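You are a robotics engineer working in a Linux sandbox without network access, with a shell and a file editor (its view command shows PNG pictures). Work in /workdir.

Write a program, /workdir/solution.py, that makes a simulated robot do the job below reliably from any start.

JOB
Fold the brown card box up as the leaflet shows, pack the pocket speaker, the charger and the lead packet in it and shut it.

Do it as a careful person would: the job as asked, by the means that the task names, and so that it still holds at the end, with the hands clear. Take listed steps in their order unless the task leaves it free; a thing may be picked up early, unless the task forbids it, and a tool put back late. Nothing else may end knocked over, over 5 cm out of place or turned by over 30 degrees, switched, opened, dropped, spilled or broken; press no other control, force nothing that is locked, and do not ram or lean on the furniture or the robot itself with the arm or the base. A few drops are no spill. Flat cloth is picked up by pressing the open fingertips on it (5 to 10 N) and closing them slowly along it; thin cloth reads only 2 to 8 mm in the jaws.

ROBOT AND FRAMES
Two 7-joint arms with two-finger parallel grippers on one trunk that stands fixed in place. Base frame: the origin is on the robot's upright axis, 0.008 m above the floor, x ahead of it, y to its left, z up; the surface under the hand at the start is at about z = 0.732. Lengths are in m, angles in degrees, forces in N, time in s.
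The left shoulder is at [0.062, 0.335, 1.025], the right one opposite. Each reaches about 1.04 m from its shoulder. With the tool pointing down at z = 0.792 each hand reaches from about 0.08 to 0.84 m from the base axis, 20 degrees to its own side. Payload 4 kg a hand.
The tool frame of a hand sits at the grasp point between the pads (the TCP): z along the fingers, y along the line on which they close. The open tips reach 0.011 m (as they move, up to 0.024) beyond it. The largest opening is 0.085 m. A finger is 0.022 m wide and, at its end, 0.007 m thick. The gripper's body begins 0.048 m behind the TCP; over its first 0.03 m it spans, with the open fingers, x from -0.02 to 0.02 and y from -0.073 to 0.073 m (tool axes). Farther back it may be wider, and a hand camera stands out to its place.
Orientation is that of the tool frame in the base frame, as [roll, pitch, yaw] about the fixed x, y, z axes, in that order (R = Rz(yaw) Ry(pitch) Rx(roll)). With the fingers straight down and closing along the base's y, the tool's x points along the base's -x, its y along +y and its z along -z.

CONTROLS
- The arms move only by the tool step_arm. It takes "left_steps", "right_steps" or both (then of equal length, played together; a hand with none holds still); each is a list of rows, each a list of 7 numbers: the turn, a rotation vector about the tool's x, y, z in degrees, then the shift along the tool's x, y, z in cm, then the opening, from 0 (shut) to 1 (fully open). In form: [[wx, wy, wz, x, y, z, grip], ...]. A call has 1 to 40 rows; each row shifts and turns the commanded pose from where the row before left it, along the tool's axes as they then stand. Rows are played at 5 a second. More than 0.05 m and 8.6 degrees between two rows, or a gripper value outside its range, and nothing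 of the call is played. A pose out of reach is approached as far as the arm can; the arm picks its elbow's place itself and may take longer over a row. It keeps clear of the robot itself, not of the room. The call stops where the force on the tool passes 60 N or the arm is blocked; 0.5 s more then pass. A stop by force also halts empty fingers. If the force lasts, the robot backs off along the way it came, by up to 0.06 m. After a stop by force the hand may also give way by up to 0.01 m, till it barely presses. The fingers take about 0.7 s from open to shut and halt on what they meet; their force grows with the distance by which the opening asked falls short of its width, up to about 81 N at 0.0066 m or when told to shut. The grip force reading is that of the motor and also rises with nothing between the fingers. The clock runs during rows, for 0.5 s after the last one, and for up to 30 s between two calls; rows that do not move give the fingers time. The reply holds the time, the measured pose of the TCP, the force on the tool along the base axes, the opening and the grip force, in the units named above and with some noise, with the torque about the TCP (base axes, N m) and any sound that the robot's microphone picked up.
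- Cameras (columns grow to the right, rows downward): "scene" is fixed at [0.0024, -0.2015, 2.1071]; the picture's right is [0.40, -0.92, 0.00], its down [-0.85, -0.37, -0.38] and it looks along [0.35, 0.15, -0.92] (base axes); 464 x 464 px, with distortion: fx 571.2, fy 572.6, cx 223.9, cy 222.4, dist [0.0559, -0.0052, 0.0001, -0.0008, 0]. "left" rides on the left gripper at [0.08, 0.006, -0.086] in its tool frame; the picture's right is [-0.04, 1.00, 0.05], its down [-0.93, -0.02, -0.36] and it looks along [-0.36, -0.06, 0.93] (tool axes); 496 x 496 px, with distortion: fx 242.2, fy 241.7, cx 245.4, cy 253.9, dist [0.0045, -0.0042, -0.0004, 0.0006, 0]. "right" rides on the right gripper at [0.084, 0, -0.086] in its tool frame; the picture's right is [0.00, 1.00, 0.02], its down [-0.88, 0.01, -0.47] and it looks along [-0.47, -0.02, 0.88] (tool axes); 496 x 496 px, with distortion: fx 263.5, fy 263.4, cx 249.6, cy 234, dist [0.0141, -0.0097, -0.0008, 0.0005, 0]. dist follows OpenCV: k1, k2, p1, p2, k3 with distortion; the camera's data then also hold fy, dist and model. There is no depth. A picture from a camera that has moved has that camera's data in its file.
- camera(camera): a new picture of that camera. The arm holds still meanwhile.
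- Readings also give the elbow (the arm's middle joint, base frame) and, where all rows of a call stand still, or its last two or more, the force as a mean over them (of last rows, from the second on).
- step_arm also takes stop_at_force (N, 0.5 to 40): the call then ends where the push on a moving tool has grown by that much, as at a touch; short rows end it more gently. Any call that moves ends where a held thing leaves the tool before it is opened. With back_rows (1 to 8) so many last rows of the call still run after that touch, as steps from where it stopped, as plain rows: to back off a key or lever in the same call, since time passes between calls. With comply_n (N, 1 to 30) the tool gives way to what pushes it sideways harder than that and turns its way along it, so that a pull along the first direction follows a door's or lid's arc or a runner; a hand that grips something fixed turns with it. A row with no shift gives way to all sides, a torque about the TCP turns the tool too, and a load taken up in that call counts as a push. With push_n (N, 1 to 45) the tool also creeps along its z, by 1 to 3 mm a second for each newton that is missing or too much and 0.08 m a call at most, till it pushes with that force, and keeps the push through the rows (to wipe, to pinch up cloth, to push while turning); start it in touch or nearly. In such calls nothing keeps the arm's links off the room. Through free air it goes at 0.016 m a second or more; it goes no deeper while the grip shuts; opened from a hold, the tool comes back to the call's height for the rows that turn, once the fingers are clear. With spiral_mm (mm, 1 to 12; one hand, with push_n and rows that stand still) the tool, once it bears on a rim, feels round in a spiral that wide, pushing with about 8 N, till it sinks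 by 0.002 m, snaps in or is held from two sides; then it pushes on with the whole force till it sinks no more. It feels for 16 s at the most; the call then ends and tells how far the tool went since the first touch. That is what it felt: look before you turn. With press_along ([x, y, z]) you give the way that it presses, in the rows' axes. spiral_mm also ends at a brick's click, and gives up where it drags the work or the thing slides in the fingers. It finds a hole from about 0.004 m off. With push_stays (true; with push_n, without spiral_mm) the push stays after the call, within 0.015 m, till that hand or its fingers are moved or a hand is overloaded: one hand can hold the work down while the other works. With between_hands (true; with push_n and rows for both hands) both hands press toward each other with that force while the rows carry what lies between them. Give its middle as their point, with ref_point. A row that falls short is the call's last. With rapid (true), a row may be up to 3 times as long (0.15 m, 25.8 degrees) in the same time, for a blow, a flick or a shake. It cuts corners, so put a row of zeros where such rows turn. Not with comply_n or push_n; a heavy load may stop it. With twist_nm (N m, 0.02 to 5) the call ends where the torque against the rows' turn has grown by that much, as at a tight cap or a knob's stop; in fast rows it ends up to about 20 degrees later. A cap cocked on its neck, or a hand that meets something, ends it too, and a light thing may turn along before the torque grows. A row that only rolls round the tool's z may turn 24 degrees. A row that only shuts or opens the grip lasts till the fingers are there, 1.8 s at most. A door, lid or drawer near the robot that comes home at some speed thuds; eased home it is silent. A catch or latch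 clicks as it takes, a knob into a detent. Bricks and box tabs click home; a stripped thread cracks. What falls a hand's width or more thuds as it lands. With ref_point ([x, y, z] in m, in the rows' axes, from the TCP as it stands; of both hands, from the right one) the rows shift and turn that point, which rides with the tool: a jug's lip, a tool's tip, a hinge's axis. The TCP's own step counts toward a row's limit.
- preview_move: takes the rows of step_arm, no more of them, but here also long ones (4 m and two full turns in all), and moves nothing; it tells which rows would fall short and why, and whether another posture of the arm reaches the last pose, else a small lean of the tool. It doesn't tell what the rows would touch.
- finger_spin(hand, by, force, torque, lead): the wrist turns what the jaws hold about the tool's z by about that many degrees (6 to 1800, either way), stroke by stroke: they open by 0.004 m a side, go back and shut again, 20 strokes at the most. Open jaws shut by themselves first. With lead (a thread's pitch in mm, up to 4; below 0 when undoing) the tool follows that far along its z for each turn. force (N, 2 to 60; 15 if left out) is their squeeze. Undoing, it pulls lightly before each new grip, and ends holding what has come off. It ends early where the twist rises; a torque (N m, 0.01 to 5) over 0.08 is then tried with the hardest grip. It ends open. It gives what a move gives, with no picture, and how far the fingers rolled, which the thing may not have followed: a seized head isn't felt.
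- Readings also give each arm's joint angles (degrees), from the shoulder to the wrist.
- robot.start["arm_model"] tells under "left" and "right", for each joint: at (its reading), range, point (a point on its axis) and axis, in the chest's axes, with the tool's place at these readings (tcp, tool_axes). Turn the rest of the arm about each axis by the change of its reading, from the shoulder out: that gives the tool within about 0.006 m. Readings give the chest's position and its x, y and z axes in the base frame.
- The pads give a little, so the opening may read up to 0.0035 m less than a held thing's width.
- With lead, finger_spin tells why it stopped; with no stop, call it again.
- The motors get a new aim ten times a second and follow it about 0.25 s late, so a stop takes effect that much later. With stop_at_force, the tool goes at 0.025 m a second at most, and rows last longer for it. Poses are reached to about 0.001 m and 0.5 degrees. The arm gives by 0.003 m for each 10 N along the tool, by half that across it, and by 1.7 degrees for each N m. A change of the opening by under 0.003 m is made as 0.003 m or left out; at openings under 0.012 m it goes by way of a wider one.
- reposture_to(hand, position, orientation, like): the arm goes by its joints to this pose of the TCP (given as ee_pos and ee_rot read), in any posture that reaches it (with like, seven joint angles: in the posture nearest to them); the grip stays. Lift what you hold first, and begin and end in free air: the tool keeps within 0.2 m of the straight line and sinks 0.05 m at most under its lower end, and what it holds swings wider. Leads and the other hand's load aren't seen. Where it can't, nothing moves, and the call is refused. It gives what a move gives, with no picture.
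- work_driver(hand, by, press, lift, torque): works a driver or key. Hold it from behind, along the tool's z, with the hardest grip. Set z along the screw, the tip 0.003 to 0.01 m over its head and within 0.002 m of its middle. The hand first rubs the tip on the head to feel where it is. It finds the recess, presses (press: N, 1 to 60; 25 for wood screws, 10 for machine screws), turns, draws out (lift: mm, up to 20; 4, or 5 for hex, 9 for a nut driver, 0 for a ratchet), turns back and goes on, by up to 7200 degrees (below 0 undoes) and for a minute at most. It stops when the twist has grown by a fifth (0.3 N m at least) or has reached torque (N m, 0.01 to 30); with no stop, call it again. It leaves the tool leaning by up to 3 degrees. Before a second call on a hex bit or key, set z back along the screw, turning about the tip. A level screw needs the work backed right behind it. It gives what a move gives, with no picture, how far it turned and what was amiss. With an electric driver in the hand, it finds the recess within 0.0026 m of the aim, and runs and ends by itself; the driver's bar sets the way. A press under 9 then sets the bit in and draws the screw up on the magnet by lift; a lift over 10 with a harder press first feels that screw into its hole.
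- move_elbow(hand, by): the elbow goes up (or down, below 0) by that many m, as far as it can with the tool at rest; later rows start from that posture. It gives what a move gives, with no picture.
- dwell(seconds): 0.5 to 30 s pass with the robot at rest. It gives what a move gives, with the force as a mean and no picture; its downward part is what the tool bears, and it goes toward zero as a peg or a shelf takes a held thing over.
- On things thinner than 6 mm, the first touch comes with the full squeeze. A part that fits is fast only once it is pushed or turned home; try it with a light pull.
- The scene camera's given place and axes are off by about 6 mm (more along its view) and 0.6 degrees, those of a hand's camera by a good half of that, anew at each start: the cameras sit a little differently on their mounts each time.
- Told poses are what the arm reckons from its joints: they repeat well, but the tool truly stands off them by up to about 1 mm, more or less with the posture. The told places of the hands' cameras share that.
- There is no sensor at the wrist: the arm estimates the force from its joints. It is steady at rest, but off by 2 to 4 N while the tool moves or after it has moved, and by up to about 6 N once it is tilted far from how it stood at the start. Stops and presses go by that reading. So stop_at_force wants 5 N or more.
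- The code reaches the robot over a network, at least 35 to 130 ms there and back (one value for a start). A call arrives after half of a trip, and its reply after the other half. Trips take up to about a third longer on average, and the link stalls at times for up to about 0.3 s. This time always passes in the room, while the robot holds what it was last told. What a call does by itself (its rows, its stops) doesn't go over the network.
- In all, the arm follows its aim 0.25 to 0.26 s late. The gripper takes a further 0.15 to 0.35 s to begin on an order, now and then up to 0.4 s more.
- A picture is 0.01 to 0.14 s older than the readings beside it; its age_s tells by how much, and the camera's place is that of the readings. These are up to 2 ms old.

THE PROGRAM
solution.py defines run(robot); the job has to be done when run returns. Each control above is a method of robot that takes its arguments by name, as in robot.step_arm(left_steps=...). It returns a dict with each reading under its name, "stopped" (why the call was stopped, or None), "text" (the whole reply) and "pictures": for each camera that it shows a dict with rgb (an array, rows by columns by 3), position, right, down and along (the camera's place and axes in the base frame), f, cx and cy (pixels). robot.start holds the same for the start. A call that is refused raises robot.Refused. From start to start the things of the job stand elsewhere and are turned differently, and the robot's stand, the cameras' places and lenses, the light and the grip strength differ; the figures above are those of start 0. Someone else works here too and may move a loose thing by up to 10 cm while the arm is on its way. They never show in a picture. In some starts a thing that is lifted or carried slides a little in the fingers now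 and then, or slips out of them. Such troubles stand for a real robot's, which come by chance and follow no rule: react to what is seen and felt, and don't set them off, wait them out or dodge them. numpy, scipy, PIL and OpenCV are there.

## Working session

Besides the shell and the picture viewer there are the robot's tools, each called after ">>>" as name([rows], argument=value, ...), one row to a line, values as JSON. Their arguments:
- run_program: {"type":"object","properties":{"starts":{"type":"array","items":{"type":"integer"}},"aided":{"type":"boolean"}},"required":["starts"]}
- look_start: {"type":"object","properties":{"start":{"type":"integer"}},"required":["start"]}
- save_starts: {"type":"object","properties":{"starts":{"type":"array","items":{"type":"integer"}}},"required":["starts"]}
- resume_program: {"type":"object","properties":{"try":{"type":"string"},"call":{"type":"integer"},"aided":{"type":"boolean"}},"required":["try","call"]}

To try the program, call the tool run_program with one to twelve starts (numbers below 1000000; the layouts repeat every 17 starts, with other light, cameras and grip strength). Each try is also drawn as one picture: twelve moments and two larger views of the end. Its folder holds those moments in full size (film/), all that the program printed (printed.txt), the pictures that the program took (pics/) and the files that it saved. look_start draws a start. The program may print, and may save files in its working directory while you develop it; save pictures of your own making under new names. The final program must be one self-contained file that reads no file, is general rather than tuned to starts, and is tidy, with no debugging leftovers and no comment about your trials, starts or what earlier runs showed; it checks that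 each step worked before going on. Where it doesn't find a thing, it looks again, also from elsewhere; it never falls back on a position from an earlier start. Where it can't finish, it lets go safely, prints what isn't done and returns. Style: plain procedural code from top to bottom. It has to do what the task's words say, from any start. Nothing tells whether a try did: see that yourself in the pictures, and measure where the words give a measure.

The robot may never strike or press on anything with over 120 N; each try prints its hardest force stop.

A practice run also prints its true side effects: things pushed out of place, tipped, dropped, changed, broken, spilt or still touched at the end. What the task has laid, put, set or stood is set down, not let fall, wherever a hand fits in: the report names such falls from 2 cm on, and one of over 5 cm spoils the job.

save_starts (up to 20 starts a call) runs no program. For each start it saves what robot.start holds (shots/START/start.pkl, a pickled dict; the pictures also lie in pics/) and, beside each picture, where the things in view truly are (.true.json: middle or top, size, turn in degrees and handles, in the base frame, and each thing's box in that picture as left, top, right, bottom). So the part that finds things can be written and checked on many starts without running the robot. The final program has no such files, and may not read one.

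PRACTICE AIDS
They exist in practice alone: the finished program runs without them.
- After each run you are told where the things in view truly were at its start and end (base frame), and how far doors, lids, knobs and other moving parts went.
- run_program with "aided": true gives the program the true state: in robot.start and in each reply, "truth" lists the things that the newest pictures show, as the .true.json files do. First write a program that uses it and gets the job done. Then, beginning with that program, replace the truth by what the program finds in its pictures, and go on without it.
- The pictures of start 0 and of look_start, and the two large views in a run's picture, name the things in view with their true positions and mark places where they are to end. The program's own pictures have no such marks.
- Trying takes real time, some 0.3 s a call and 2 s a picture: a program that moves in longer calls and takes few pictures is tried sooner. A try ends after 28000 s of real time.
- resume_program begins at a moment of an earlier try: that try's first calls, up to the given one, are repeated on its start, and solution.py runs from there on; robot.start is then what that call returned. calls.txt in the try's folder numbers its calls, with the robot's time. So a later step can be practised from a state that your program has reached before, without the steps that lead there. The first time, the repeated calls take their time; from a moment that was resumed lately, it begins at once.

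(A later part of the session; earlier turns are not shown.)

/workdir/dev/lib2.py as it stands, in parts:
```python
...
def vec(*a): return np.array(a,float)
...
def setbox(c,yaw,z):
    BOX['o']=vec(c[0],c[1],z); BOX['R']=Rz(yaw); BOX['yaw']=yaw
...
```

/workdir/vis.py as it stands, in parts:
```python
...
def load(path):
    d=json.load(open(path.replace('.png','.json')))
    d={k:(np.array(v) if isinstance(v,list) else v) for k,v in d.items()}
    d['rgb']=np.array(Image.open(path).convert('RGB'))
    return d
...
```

```bash
cd /workdir; for r in $(ls -d runs/* | tail -12); do echo $r; grep -v '^ *$' $r/printed.txt | cut -c1-200 | sed -n '1p;5p'; done
```

```text
runs/039_start17
[3.0, 34.6, 44.6, 73.4, -23.8, 81.2, -140.0] [33.7, 30.7, -7.0, 79.7, 3.8, 69.8, 139.0] [ 544.1  519.5 1008.2] [459.6 -16.4 969.4] [180.0, 0.0, -180.0] [-180.0, 0.0, -179.9]
[np.float64(731.783690817228), np.float64(731.783255519723)] {'name': 'brown card box', 'centre': [0.373, 0.158, 0.734], 'size': [0.173, 0.113, 0.003], 'yaw': -114.0, 'tilt': 0, 'foot_top_z': [0.732, 
runs/039_start18
[-19.9, 25.0, -49.8, 80.5, 19.0, 83.1, 150.5] [-22.8, 33.6, -63.1, 83.8, 30.1, 80.8, 138.9] [ 489.3  236.6 1063.7] [ 498.3 -217.7 1022. ] [180.0, 0.1, -179.9] [-180.0, 0.1, -180.0]
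[np.float64(748.7832192447005), np.float64(748.5832917946899)] {'name': 'brown card box', 'centre': [0.501, -0.023, 0.75], 'size': [0.173, 0.113, 0.003], 'yaw': -72.0, 'tilt': 0, 'foot_top_z': [0.749,
runs/039_start19
[-15.6, 37.3, -41.8, 77.2, 24.7, 74.5, 153.2] [-28.8, 37.6, -70.6, 89.6, 36.0, 78.5, 134.6] [570.1 261.6 972. ] [ 489.7 -235.8  994.2] [-179.9, 0.1, -179.9] [179.9, 0.1, 179.9]
[np.float64(737.5833643446792), np.float64(736.6835819937634)] {'name': 'brown card box', 'centre': [0.522, -0.073, 0.739], 'size': [0.173, 0.113, 0.003], 'yaw': -73.0, 'tilt': 0, 'foot_top_z': [0.737
runs/039_start20
[6.1, 32.2, 43.7, 79.6, -22.0, 77.0, -141.8] [47.3, 20.8, 0.8, 74.4, -0.3, 84.6, 133.4] [530.5 497.5 995.6] [ 377.     9.  1079.7] [179.9, -0.2, 179.9] [179.8, 0.1, 179.9]
[np.float64(741.8835819937634), np.float64(742.4833643446792)] {'name': 'brown card box', 'centre': [0.368, 0.115, 0.743], 'size': [0.173, 0.113, 0.003], 'yaw': -79.0, 'tilt': 0, 'foot_top_z': [0.742,
runs/039_start21
[18.0, 22.5, -20.2, 80.2, 7.7, 78.6, 141.7] [-31.6, 36.4, -67.6, 84.4, 33.7, 81.5, 143.1] [ 450.7   89.7 1044.1] [ 509.8 -274.9 1015. ] [-180.0, 0.0, 180.0] [-180.0, 0.1, -180.0]
[np.float64(748.7832192447005), np.float64(748.2832192447006)] {'name': 'brown card box', 'centre': [0.455, -0.12, 0.75], 'size': [0.173, 0.113, 0.003], 'yaw': -90.0, 'tilt': 0, 'foot_top_z': [0.749, 
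runs/039_start22
   >> ['head pan, tilt: [-11.3, 61.1]']
   >> ['head pan, tilt: [-11.3, 61.1]']
runs/039_start23
[-24.3, 25.1, 19.1, 89.4, -8.7, 66.9, -134.8] [49.1, 24.7, 0.0, 78.5, 0.0, 76.8, 130.9] [431.  609.4 971.2] [ 374.5   34.8 1025.8] [-180.0, 0.0, 179.9] [180.0, 0.0, 179.9]
[np.float64(736.28329179469), np.float64(736.1834006194806)] {'name': 'brown card box', 'centre': [0.461, 0.165, 0.738], 'size': [0.173, 0.113, 0.003], 'yaw': -43.0, 'tilt': 0, 'foot_top_z': [0.736, 0
runs/039_start24
[10.8, 29.3, 54.3, 85.9, -24.1, 76.9, -134.6] [-30.2, 27.2, -43.9, 91.4, 19.8, 69.5, 162.4] [ 488.1  512.3 1006.8] [ 498.6 -336.   983.5] [179.9, 0.1, -180.0] [180.0, 0.0, 179.9]
[np.float64(732.0834006194806), np.float64(732.2835819937634)] {'name': 'brown card box', 'centre': [0.416, 0.137, 0.734], 'size': [0.173, 0.113, 0.003], 'yaw': 104.0, 'tilt': 0, 'foot_top_z': [0.732,
runs/039_start25
[25.3, 25.5, 41.4, 82.0, -16.9, 78.7, -163.4] [-14.4, 29.6, -51.1, 78.4, 22.8, 82.5, 144.2] [ 527.6  338.5 1030.3] [ 504.7 -200.  1045.6] [180.0, 0.1, 179.9] [179.9, 0.1, 180.0]
[np.float64(745.6833643446793), np.float64(745.883255519723)] {'name': 'brown card box', 'centre': [0.632, 0.032, 0.747], 'size': [0.173, 0.113, 0.003], 'yaw': -98.0, 'tilt': 0, 'foot_top_z': [0.746, 
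runs/039_start26
[-14.7, 20.7, -34.9, 87.6, 12.1, 75.5, 158.4] [-2.7, 32.2, -39.2, 79.1, 20.3, 75.8, 142.9] [ 479.7  255.3 1032.7] [ 520.  -157.4  998.3] [180.0, 0.0, -180.0] [179.9, 0.0, 180.0]
[np.float64(749.6834006194806), np.float64(749.4832192447005)] {'name': 'brown card box', 'centre': [0.514, 0.035, 0.751], 'size': [0.173, 0.113, 0.003], 'yaw': 69.0, 'tilt': 0, 'foot_top_z': [0.75, 0
runs/039_start27
[137.7, -47.0, 80.4, 89.6, 46.6, 97.2, 126.0] [17.4, 22.7, -21.8, 78.7, 8.3, 80.1, 141.0] [ 471.   271.5 1051.3] [ 451.2  -87.3 1051.4] [180.0, 0.0, 180.0] [-180.0, 0.0, -180.0]
[np.float64(741.6833643446793), np.float64(741.9833643446793)] {'name': 'brown card box', 'centre': [0.487, 0.029, 0.744], 'size': [0.173, 0.113, 0.003], 'yaw': 1.0, 'tilt': 0, 'foot_top_z': [0.742, 0
runs/039_start28
[-7.9, 11.4, 29.9, 97.2, -6.0, 72.9, -140.9] [48.5, 25.1, -0.6, 81.2, 0.3, 73.7, 130.9] [ 382.   532.3 1034.3] [ 374.3   32.3 1007.7] [-180.0, 0.0, 180.0] [-179.9, -0.1, 180.0]
[np.float64(731.4832192447005), np.float64(730.4833643446792)] {'name': 'brown card box', 'centre': [0.436, 0.179, 0.733], 'size': [0.173, 0.113, 0.003], 'yaw': -179.0, 'tilt': 0, 'foot_top_z': [0.731
```

```bash
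cd /workdir; for r in runs/039_start{17,18,21,22,24,27}; do echo $r; grep -v '^ *$' $r/printed.txt | grep -v 'head pan' | cut -c1-120 | sed -n '1,3p'; done; grep -h '>>' runs/039*/printed.txt | cut -c1-200 | sort | uniq -c
python3 - <<'E'
import pickle,glob,cv2,numpy as np
rows=[]
for f in sorted(glob.glob('runs/039*/survey.pkl')):
    D=pickle.load(open(f,'rb'))
    rows.append(np.hstack([cv2.resize(p['rgb'],(240,240),interpolation=cv2.INTER_AREA) for p in D['pics']]))
    if '17' in f: print({k:(v if k!='rgb' else v.shape) for k,v in D['pics'][0].items()}); print(D['start']['arm_model']['left']); print([k for k in D['start']])
cv2.imwrite('tmp/a.png',np.vstack(rows[:6])[...,::-1]); cv2.imwrite('tmp/b.png',np.vstack(rows[6:])[...,::-1])
E
```

```text
runs/039_start17
[3.0, 34.6, 44.6, 73.4, -23.8, 81.2, -140.0] [33.7, 30.7, -7.0, 79.7, 3.8, 69.8, 139.0] [ 544.1  519.5 1008.2] [459.6 -1
[23.7, 16.5, 2.5, 84.3, 5.2, 65.4, -22.9] [47.2, 17.8, 35.7, 85.3, -7.6, 65.6, -11.9]
[14.5, 13.9, -11.7, 88.3, 16.3, 85.1, 61.7] [39.9, 13.0, 20.7, 89.6, 9.8, 83.0, 69.1]
runs/039_start18
[-19.9, 25.0, -49.8, 80.5, 19.0, 83.1, 150.5] [-22.8, 33.6, -63.1, 83.8, 30.1, 80.8, 138.9] [ 489.3  236.6 1063.7] [ 498
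[14.4, 17.2, -10.0, 83.7, 9.4, 66.1, -26.4] [8.5, 17.7, -18.5, 83.7, 13.0, 66.3, -29.4]
[5.1, 14.9, -24.1, 88.1, 19.2, 86.0, 58.5] [-3.3, 16.5, -35.9, 87.8, 22.1, 87.2, 55.1]
runs/039_start21
[18.0, 22.5, -20.2, 80.2, 7.7, 78.6, 141.7] [-31.6, 36.4, -67.6, 84.4, 33.7, 81.5, 143.1] [ 450.7   89.7 1044.1] [ 509.8
[35.0, 16.5, 18.0, 84.7, -0.3, 65.2, -18.4] [4.5, 18.5, -23.9, 83.4, 15.0, 66.8, -30.8]
[25.7, 13.2, 2.6, 88.8, 13.5, 84.1, 65.2] [-6.6, 17.5, -41.1, 87.8, 24.1, 87.9, 53.4]
runs/039_start22
[13.9, 23.6, -26.5, 81.2, 10.5, 77.6, 139.2] [-32.9, 36.2, -75.3, 87.2, 35.1, 83.5, 136.4] [ 451.1   89.7 1036.4] [ 482.
[29.2, 16.3, 10.2, 84.8, 2.2, 64.9, -20.3] [2.2, 18.5, -27.6, 84.0, 16.9, 66.4, -32.7]
[20.2, 13.4, -4.4, 88.5, 14.6, 84.6, 63.4] [-9.1, 18.6, -45.1, 87.3, 25.2, 88.9, 52.0]
runs/039_start24
[10.8, 29.3, 54.3, 85.9, -24.1, 76.9, -134.6] [-30.2, 27.2, -43.9, 91.4, 19.8, 69.5, 162.4] [ 488.1  512.3 1006.8] [ 498
[29.2, 16.4, 10.2, 84.5, 2.3, 65.2, -20.4] [16.7, 16.8, -7.0, 83.9, 8.6, 65.9, -25.9]
[20.2, 13.5, -4.4, 88.5, 14.7, 84.6, 63.4] [7.4, 14.6, -21.1, 88.1, 18.4, 85.7, 59.2]
runs/039_start27
[137.7, -47.0, 80.4, 89.6, 46.6, 97.2, 126.0] [17.4, 22.7, -21.8, 78.7, 8.3, 80.1, 141.0] [ 471.   271.5 1051.3] [ 451.2
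[164.9, -21.1, 130.9, 85.4, 25.0, 68.6, -37.3] [32.2, 16.6, 14.5, 84.5, 0.6, 65.3, -18.8]
[151.3, -26.8, 104.1, 90.4, 36.1, 94.6, 41.3] [23.6, 13.1, 0.0, 88.8, 13.9, 84.3, 64.2]
      8    >> ['head pan, tilt: [-11.3, 61.1]']
{'position': array([0.5924, 0.1634, 1.1724]), 'right': array([-0.0971, -0.9952,  0.0166]), 'down': array([-0.9674,  0.0982,  0.2337]), 'along': array([-0.2342,  0.0066, -0.9722]), 'f': 299.5, 'cx': 243.3, 'cy': 249.0, 'fy': 299.6, 'dist': array([-0.019 , -0.0009, -0.0013,  0.001 ,  0.    ]), 'model': 'radial', 'age_s': 0.029, 'rgb': (496, 496, 3), 'tag': 'V1', 'hand': 'left', 'tool': (array([ 537.3,  169.5, 1070.2]), array([[ 9.66376079e-01,  4.48781158e-04,  2.57132402e-01],
       [ 0.00000000e+00, -9.99998477e-01,  1.74532837e-03],
       [ 2.57132793e-01, -1.68664358e-03, -9.66374607e-01]])), 'other': (array([ 537. , -170.7, 1070.6]), array([[ 9.66374607e-01, -8.47758151e-04,  2.57136927e-01],
       [-1.68664358e-03, -9.99993951e-01,  3.04186768e-03],
       [ 2.57132793e-01, -3.37328203e-03, -9.66370192e-01]]))}
{'at': [2.96, 34.62, 44.6, 73.44, -23.77, 81.21, -140.01], 'range': [[-175.0, 175.0], [-126.0, 126.0], [-175.0, 175.0], [2.0, 145.0], [-175.0, 175.0], [-117.0, 117.0], [-175.0, 175.0]], 'point': [[0.06, 0.33, -0.1284], [0.0603, 0.3354, 0.0], [0.18, 0.3356, 0.1731], [0.3028, 0.3247, 0.3437], [0.4641, 0.4522, 0.3093], [0.5444, 0.5193, 0.293], [0.5444, 0.5192, 0.1256]], 'axis': [[0.0, 0.0, -1.0], [0.0517, 0.9987, 0.0], [0.5673, -0.0294, 0.823], [-0.5403, 0.7409, 0.3989], [0.7574, 0.6347, -0.1532], [-0.6422, 0.7665, 0.0006], [-0.0007, 0.0002, -1.0]], 'slides': [False, False, False, False, False, False, False], 'tcp': [0.5443, 0.5193, -0.0165], 'tool_axes': [[-1.0, 0.0005, 0.0007], [0.0005, 1.0, 0.0002], [-0.0007, 0.0002, -1.0]]}
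['stopped', 'text', 'clock', 'left_ee_pos', 'left_ee_rot', 'left_force', 'left_wrist_torque', 'left_grip_width', 'left_grasp_force', 'left_joint angles', 'left_elbow', 'right_ee_pos', 'right_ee_rot', 'right_force', 'right_wrist_torque', 'right_grip_width', 'right_grasp_force', 'right_joint angles', 'right_elbow', 'chest position', 'chest axes', 'truth', 'pictures', 'arm_model']
```

View /workdir/tmp/a.png

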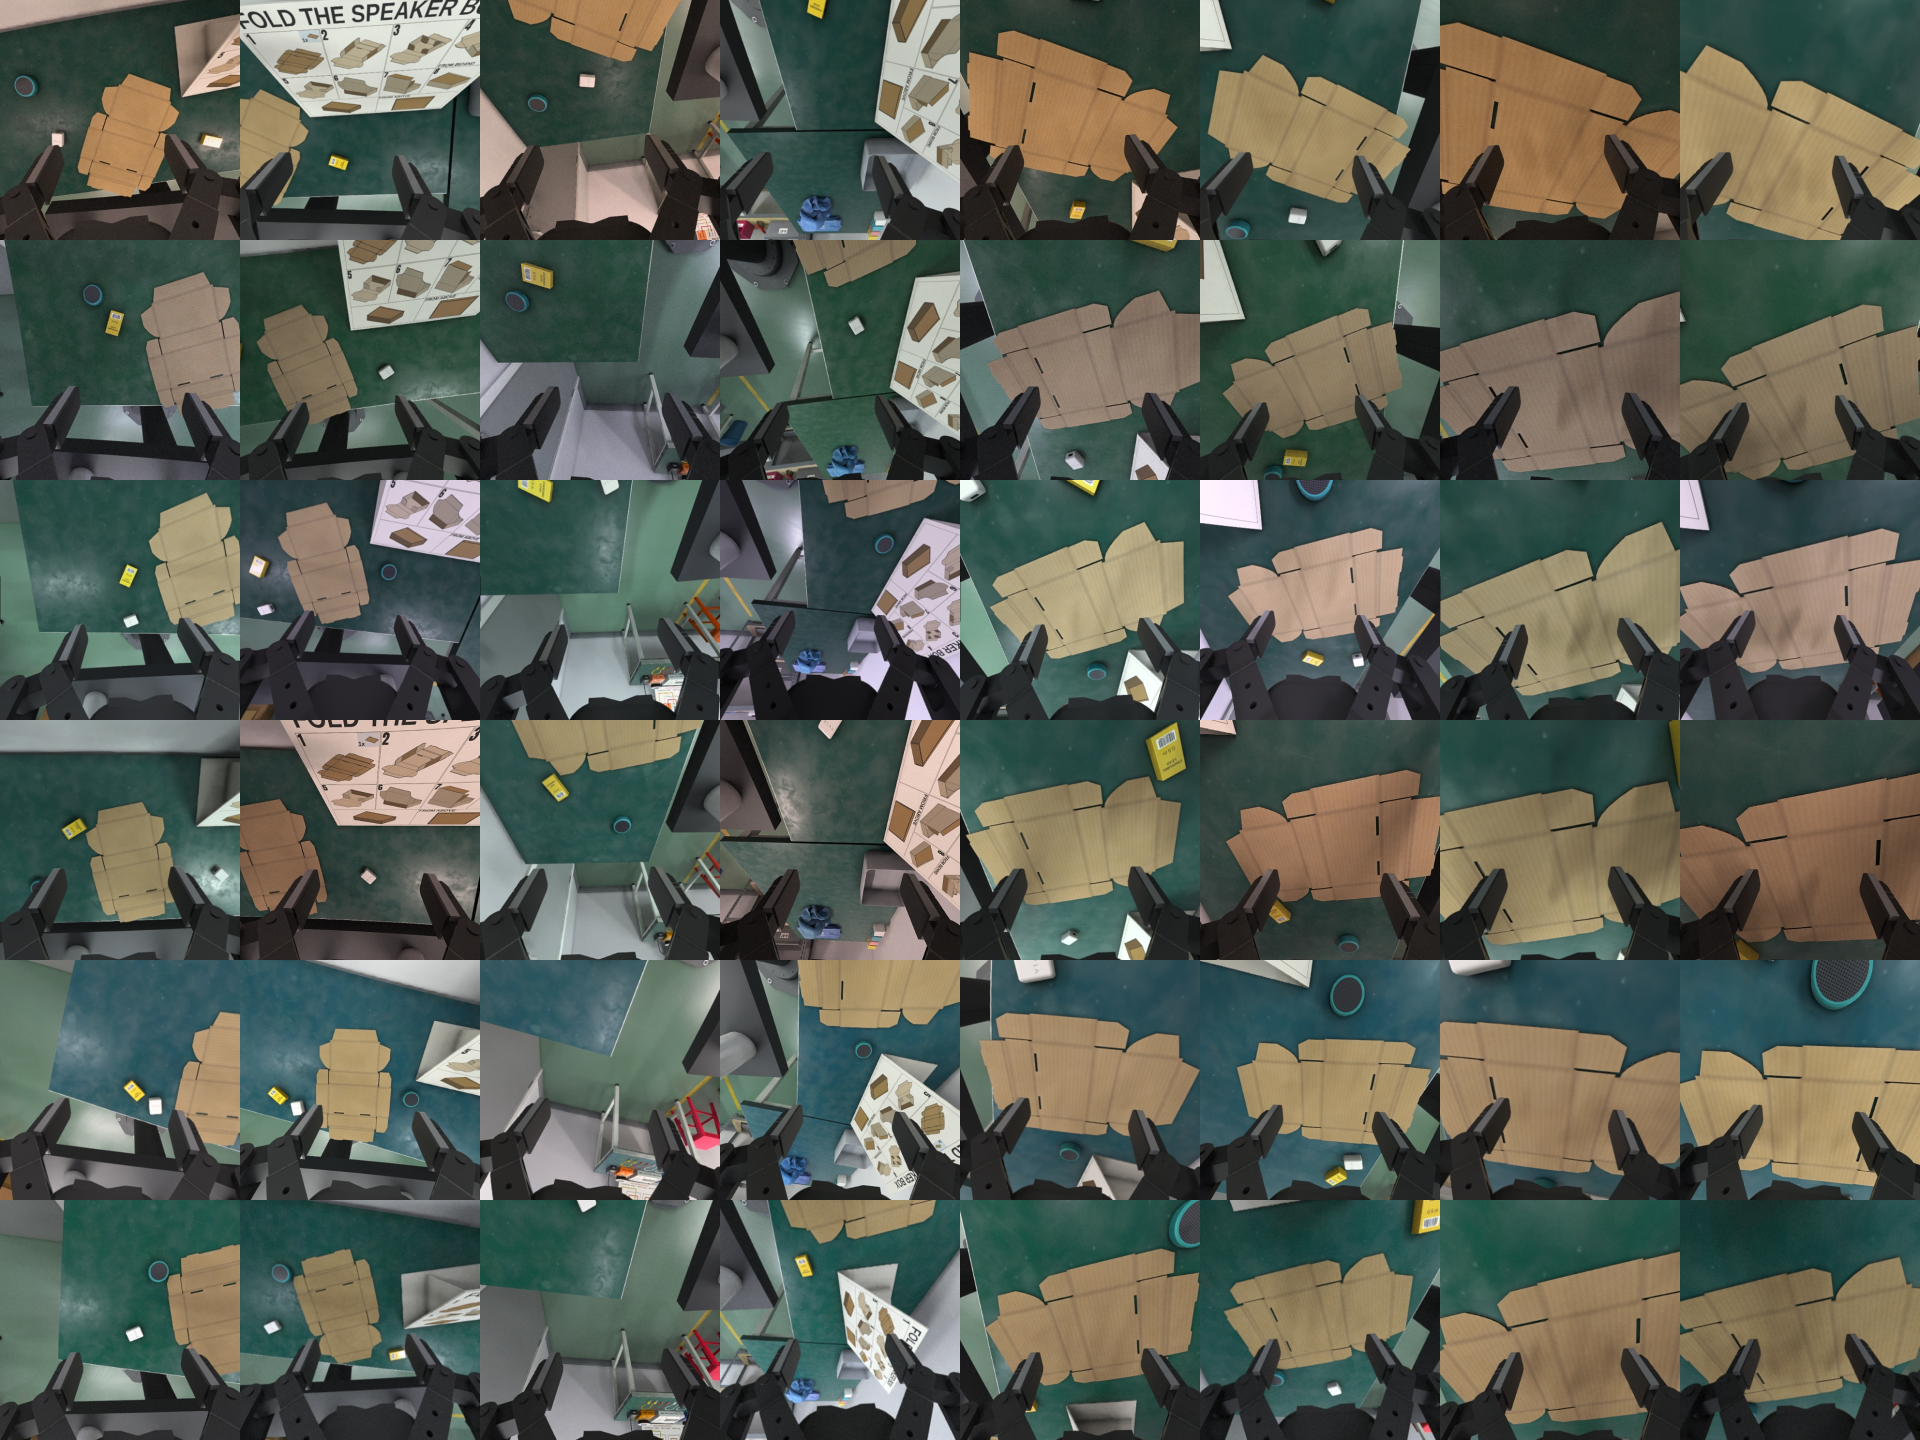

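View /workdir/tmp/b.png

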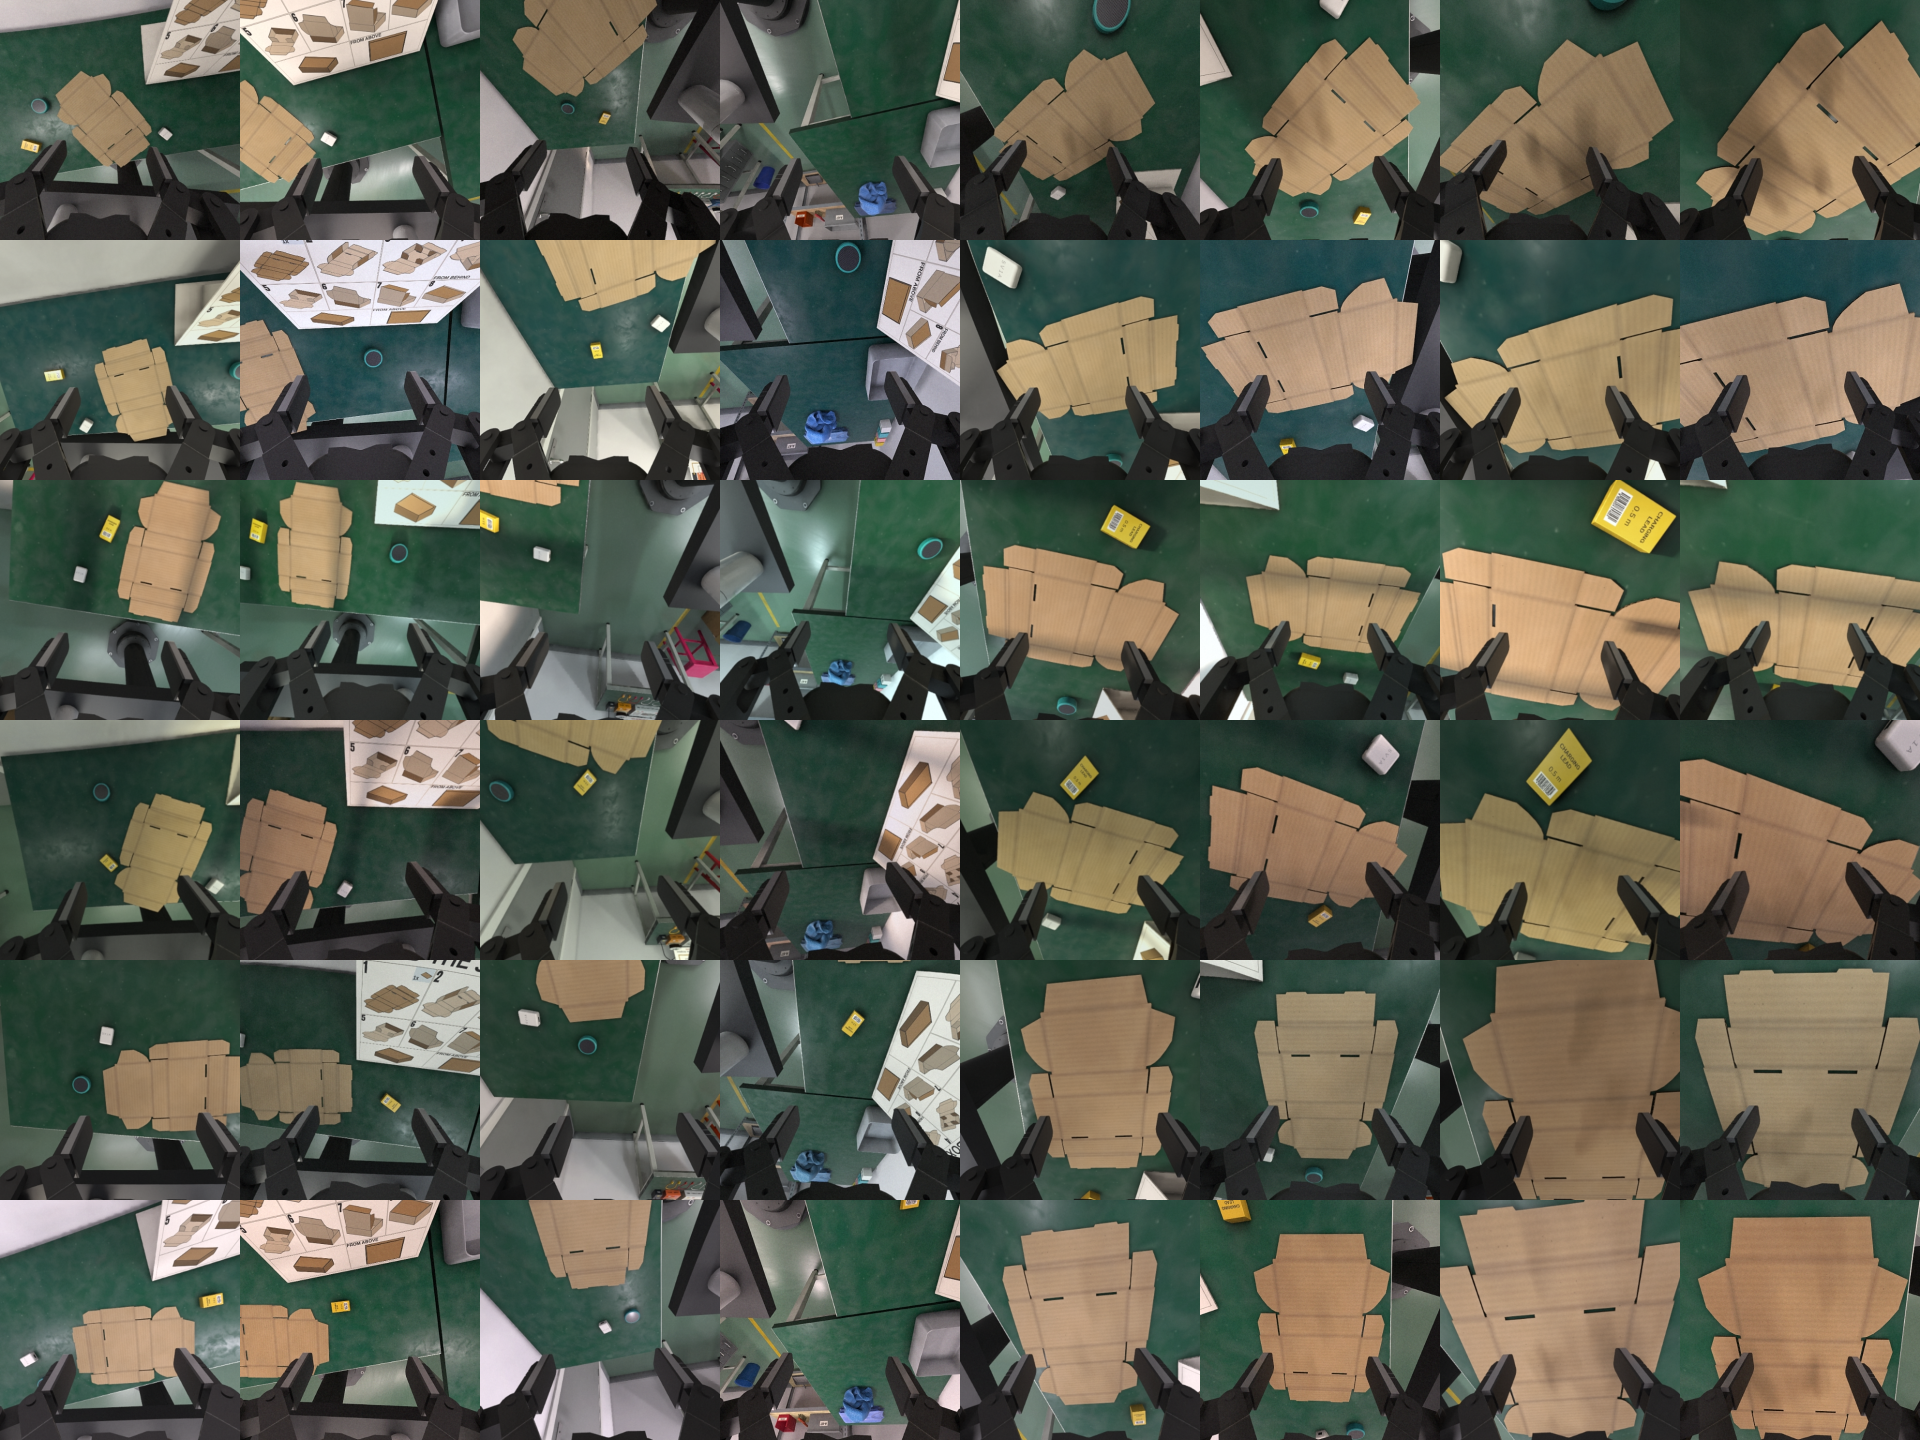

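```bash
cd /workdir
cat > tmp/c.py <<'E'
import pickle,glob,cv2,numpy as np
np.set_printoptions(suppress=True,precision=2,linewidth=200)
exec(open('dev/lib2.py').read())
def proj(p,P):
    R=np.array([p['right'],p['down'],p['along']]); X=(P-p['position']*1000)@R.T
    return np.c_[p['f']*X[:,0]/X[:,2]+p['cx'],p['fy']*X[:,1]/X[:,2]+p['cy']]
def col(p,P):
    uv=proj(p,P).round().astype(int); ok=((uv>=0)&(uv<p['rgb'].shape[0])).all(1)
    im=cv2.GaussianBlur(p['rgb'].astype(np.float32),(0,0),1.5)
    c=im[uv[ok,1],uv[ok,0]]
    if len(c)<3: return np.full(3,np.nan)
    return np.median(np.c_[np.log(c[:,0]/c[:,1]),np.log(c[:,2]/c[:,1]),c[:,1]],0)
rng=np.random.default_rng(0)
for f in sorted(glob.glob('runs/039*/survey.pkl')):
    D=pickle.load(open(f,'rb')); T=D['truth']; b=T['brown card box']; setbox(np.array(b['centre'])*1000,b['yaw'],np.mean(D['z']))
    for h in ('left','right'):
        s=f[9:16]+' '+h[0]
        for p in D['pics']:
            if p['hand']!=h or p['tag'] not in('V1','V2'): continue
            F=rng.uniform([0,50,-35],[8,58,-15],(200,3)); F[::2,1]*=-1
            cf=col(p,p['tool'][0]+F@p['tool'][1].T)
            cc=col(p,rng.uniform([-70,-100,3],[70,200,3],(500,3))@BOX['R'].T+BOX['o'])
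            Q=rng.uniform([140,-50,0],[200,200,0],(500,3)); Q[::2,0]*=-1
            ct=col(p,Q@BOX['R'].T+BOX['o'])
            g=lambda v:'%5.2f %5.2f %3.0f'%tuple(v); z=vec(1,1,0)
            s+=f" | fing {g(cf)} card-f {g(cc-cf*z)} tab-c {g(ct-cc*z)}"
            Rt=p['tool'][1]; cp=Rt.T@(p['position']*1000-p['tool'][0]); al=Rt.T@p['along']
        print(s,cp.round(),round(np.degrees(np.arctan2(-al[0],al[2]))),p['f'],p['rgb'].shape[0])
E
python3 tmp/c.py
```

```text
start17 l | fing  0.15 -0.08  42 card-f  0.14 -0.35 137 tab-c -0.47  0.29  70 | fing  0.14 -0.09  30 card-f  0.15 -0.35 126 tab-c -0.64  0.28  60 [ 80.   6. -85.] 29 275.6 496
start17 r | fing -0.01  0.00  48 card-f  0.15 -0.35 143 tab-c -0.72  0.26  70 | fing -0.05 -0.03  39 card-f  0.19 -0.32 139 tab-c -0.68  0.27  66 [ 76.   6. -80.] 23 275.6 496
start18 l | fing  0.00  0.09  42 card-f  0.13 -0.22 133 tab-c -0.60 -0.01  74 | fing -0.02  0.08  27 card-f  0.16 -0.21 126 tab-c -0.56  0.01  73 [ 82.   2. -81.] 24 248.8 496
start18 r | fing -0.05 -0.03  37 card-f  0.18 -0.21 108 tab-c -0.72 -0.04  62 | fing -0.08 -0.03  36 card-f  0.20 -0.20 118 tab-c -0.65 -0.02  69 [ 80.   6. -79.] 21 248.8 496
start19 l | fing -0.05  0.05  48 card-f  0.13 -0.30 159 tab-c -0.66  0.17  80 | fing -0.08  0.04  48 card-f  0.15 -0.29 169 tab-c -0.57  0.18  83 [ 84.  -4. -80.] 30 241.8 496
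start19 r | fing  0.05  0.13  39 card-f  0.12 -0.28 127 tab-c -0.43  0.21  66 | fing  0.04  0.10  48 card-f  0.12 -0.23 163 tab-c -0.46  0.17  80 [ 83.  -1. -83.] 30 241.8 496
start20 l | fing -0.04  0.01  44 card-f  0.15 -0.33 134 tab-c -0.63  0.25  80 | fing -0.07 -0.02  32 card-f  0.18 -0.30 144 tab-c -0.60  0.25  78 [ 82.  -0. -82.] 27 291.1 496
start20 r | fing  0.15 -0.03  35 card-f  0.14 -0.24  97 tab-c -0.66  0.19  59 | fing  0.15 -0.05  32 card-f  0.14 -0.22 109 tab-c -0.60  0.19  68 [ 84.   3. -81.] 27 291.1 496
start21 l | fing  0.04  0.01  51 card-f  0.14 -0.29 151 tab-c -0.76  0.39  87 | fing  0.01 -0.01  38 card-f  0.17 -0.28 137 tab-c -0.72  0.38  75 [ 82.   3. -80.] 30 252.0 496
start21 r | fing -0.02 -0.00  53 card-f  0.16 -0.35 153 tab-c -0.70  0.43  90 | fing -0.03 -0.01  39 card-f  0.18 -0.33 148 tab-c -0.70  0.43  82 [ 78.   1. -86.] 23 252.0 496
start22 l | fing  0.01  0.03  45 card-f  0.18 -0.34 130 tab-c -0.92  0.17  88 | fing -0.02  0.00  37 card-f  0.21 -0.31 126 tab-c -0.93  0.18  81 [ 84.  -4. -84.] 28 258.1 496
start22 r | fing -0.02  0.05  44 card-f  0.16 -0.38 123 tab-c -0.79  0.29  82 | fing -0.04  0.04  38 card-f  0.17 -0.37 133 tab-c -0.85  0.27  79 [ 85.   0. -84.] 30 258.1 496
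start23 l | fing  0.05 -0.01  37 card-f  0.12 -0.26 135 tab-c -0.69  0.05  70 | fing  0.02 -0.01  32 card-f  0.17 -0.28 112 tab-c -0.69  0.05  62 [ 83.   0. -82.] 26 261.1 496
start23 r | fing  0.07 -0.02  45 card-f  0.12 -0.28 163 tab-c -0.60  0.09  95 | fing  0.03 -0.08  28 card-f  0.17 -0.23 144 tab-c -0.65  0.08  77 [ 83.  -3. -82.] 24 261.1 496
start24 l | fing  0.02 -0.06  49 card-f  0.13 -0.26 160 tab-c -0.60  0.24  77 | fing  0.00 -0.04  38 card-f  0.15 -0.28 153 tab-c -0.66  0.25  74 [ 83.   5. -83.] 27 296.8 496
start24 r | fing  0.06  0.06  79 card-f  0.12 -0.25 147 tab-c -0.78  0.24  74 | fing  0.00  0.05  41 card-f  0.18 -0.25 156 tab-c -0.70  0.24  75 [ 77.   3. -83.] 30 296.8 496
start25 l | fing  0.02 -0.03  42 card-f  0.20 -0.26 154 tab-c -0.69  0.01  81 | fing  0.00 -0.08  31 card-f  0.21 -0.21 148 tab-c -0.66  0.03  79 [ 85.  -2. -85.] 24 236.3 496
start25 r | fing -0.05 -0.04  47 card-f  0.22 -0.26 161 tab-c -0.76 -0.03  86 | fing -0.10 -0.07  41 card-f  0.27 -0.25 155 tab-c -0.76 -0.03  79 [ 84.  -0. -83.] 26 236.3 496
start26 l | fing -0.02 -0.08  35 card-f  0.15 -0.32 133 tab-c -0.46  0.24  54 | fing -0.05 -0.07  37 card-f  0.18 -0.33 133 tab-c -0.55  0.22  58 [ 84.  -5. -81.] 24 271.8 496
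start26 r | fing  0.10 -0.01  32 card-f  0.15 -0.24 109 tab-c -0.72  0.09  54 | fing  0.08 -0.05  30 card-f  0.18 -0.20 117 tab-c -0.65  0.11  50 [ 74.  -2. -79.] 25 271.8 496
start27 l | fing  0.04 -0.01  41 card-f  0.15 -0.27 130 tab-c -0.56  0.09  65 | fing  0.01 -0.01  27 card-f  0.19 -0.27 128 tab-c -0.36  0.17  70 [ 84.  -5. -82.] 24 264.9 496
start27 r | fing -0.01  0.00  39 card-f  0.13 -0.24 113 tab-c -0.56  0.08  53 | fing -0.04  0.01  36 card-f  0.16 -0.25 124 tab-c -0.30  0.13  63 [ 77.   1. -84.] 23 264.9 496
start28 l | fing  0.07  0.05  49 card-f  0.11 -0.25 162 tab-c -0.57  0.09  90 | fing  0.05  0.03  36 card-f  0.13 -0.24 151 tab-c -0.30  0.15  84 [ 80.   2. -81.] 25 274.8 496
start28 r | fing  0.12  0.00  42 card-f  0.15 -0.32 146 tab-c -0.68  0.12  85 | fing  0.09 -0.02  35 card-f  0.18 -0.30 134 tab-c -0.48  0.14  84 [ 85.   1. -83.] 23 274.8 496
```

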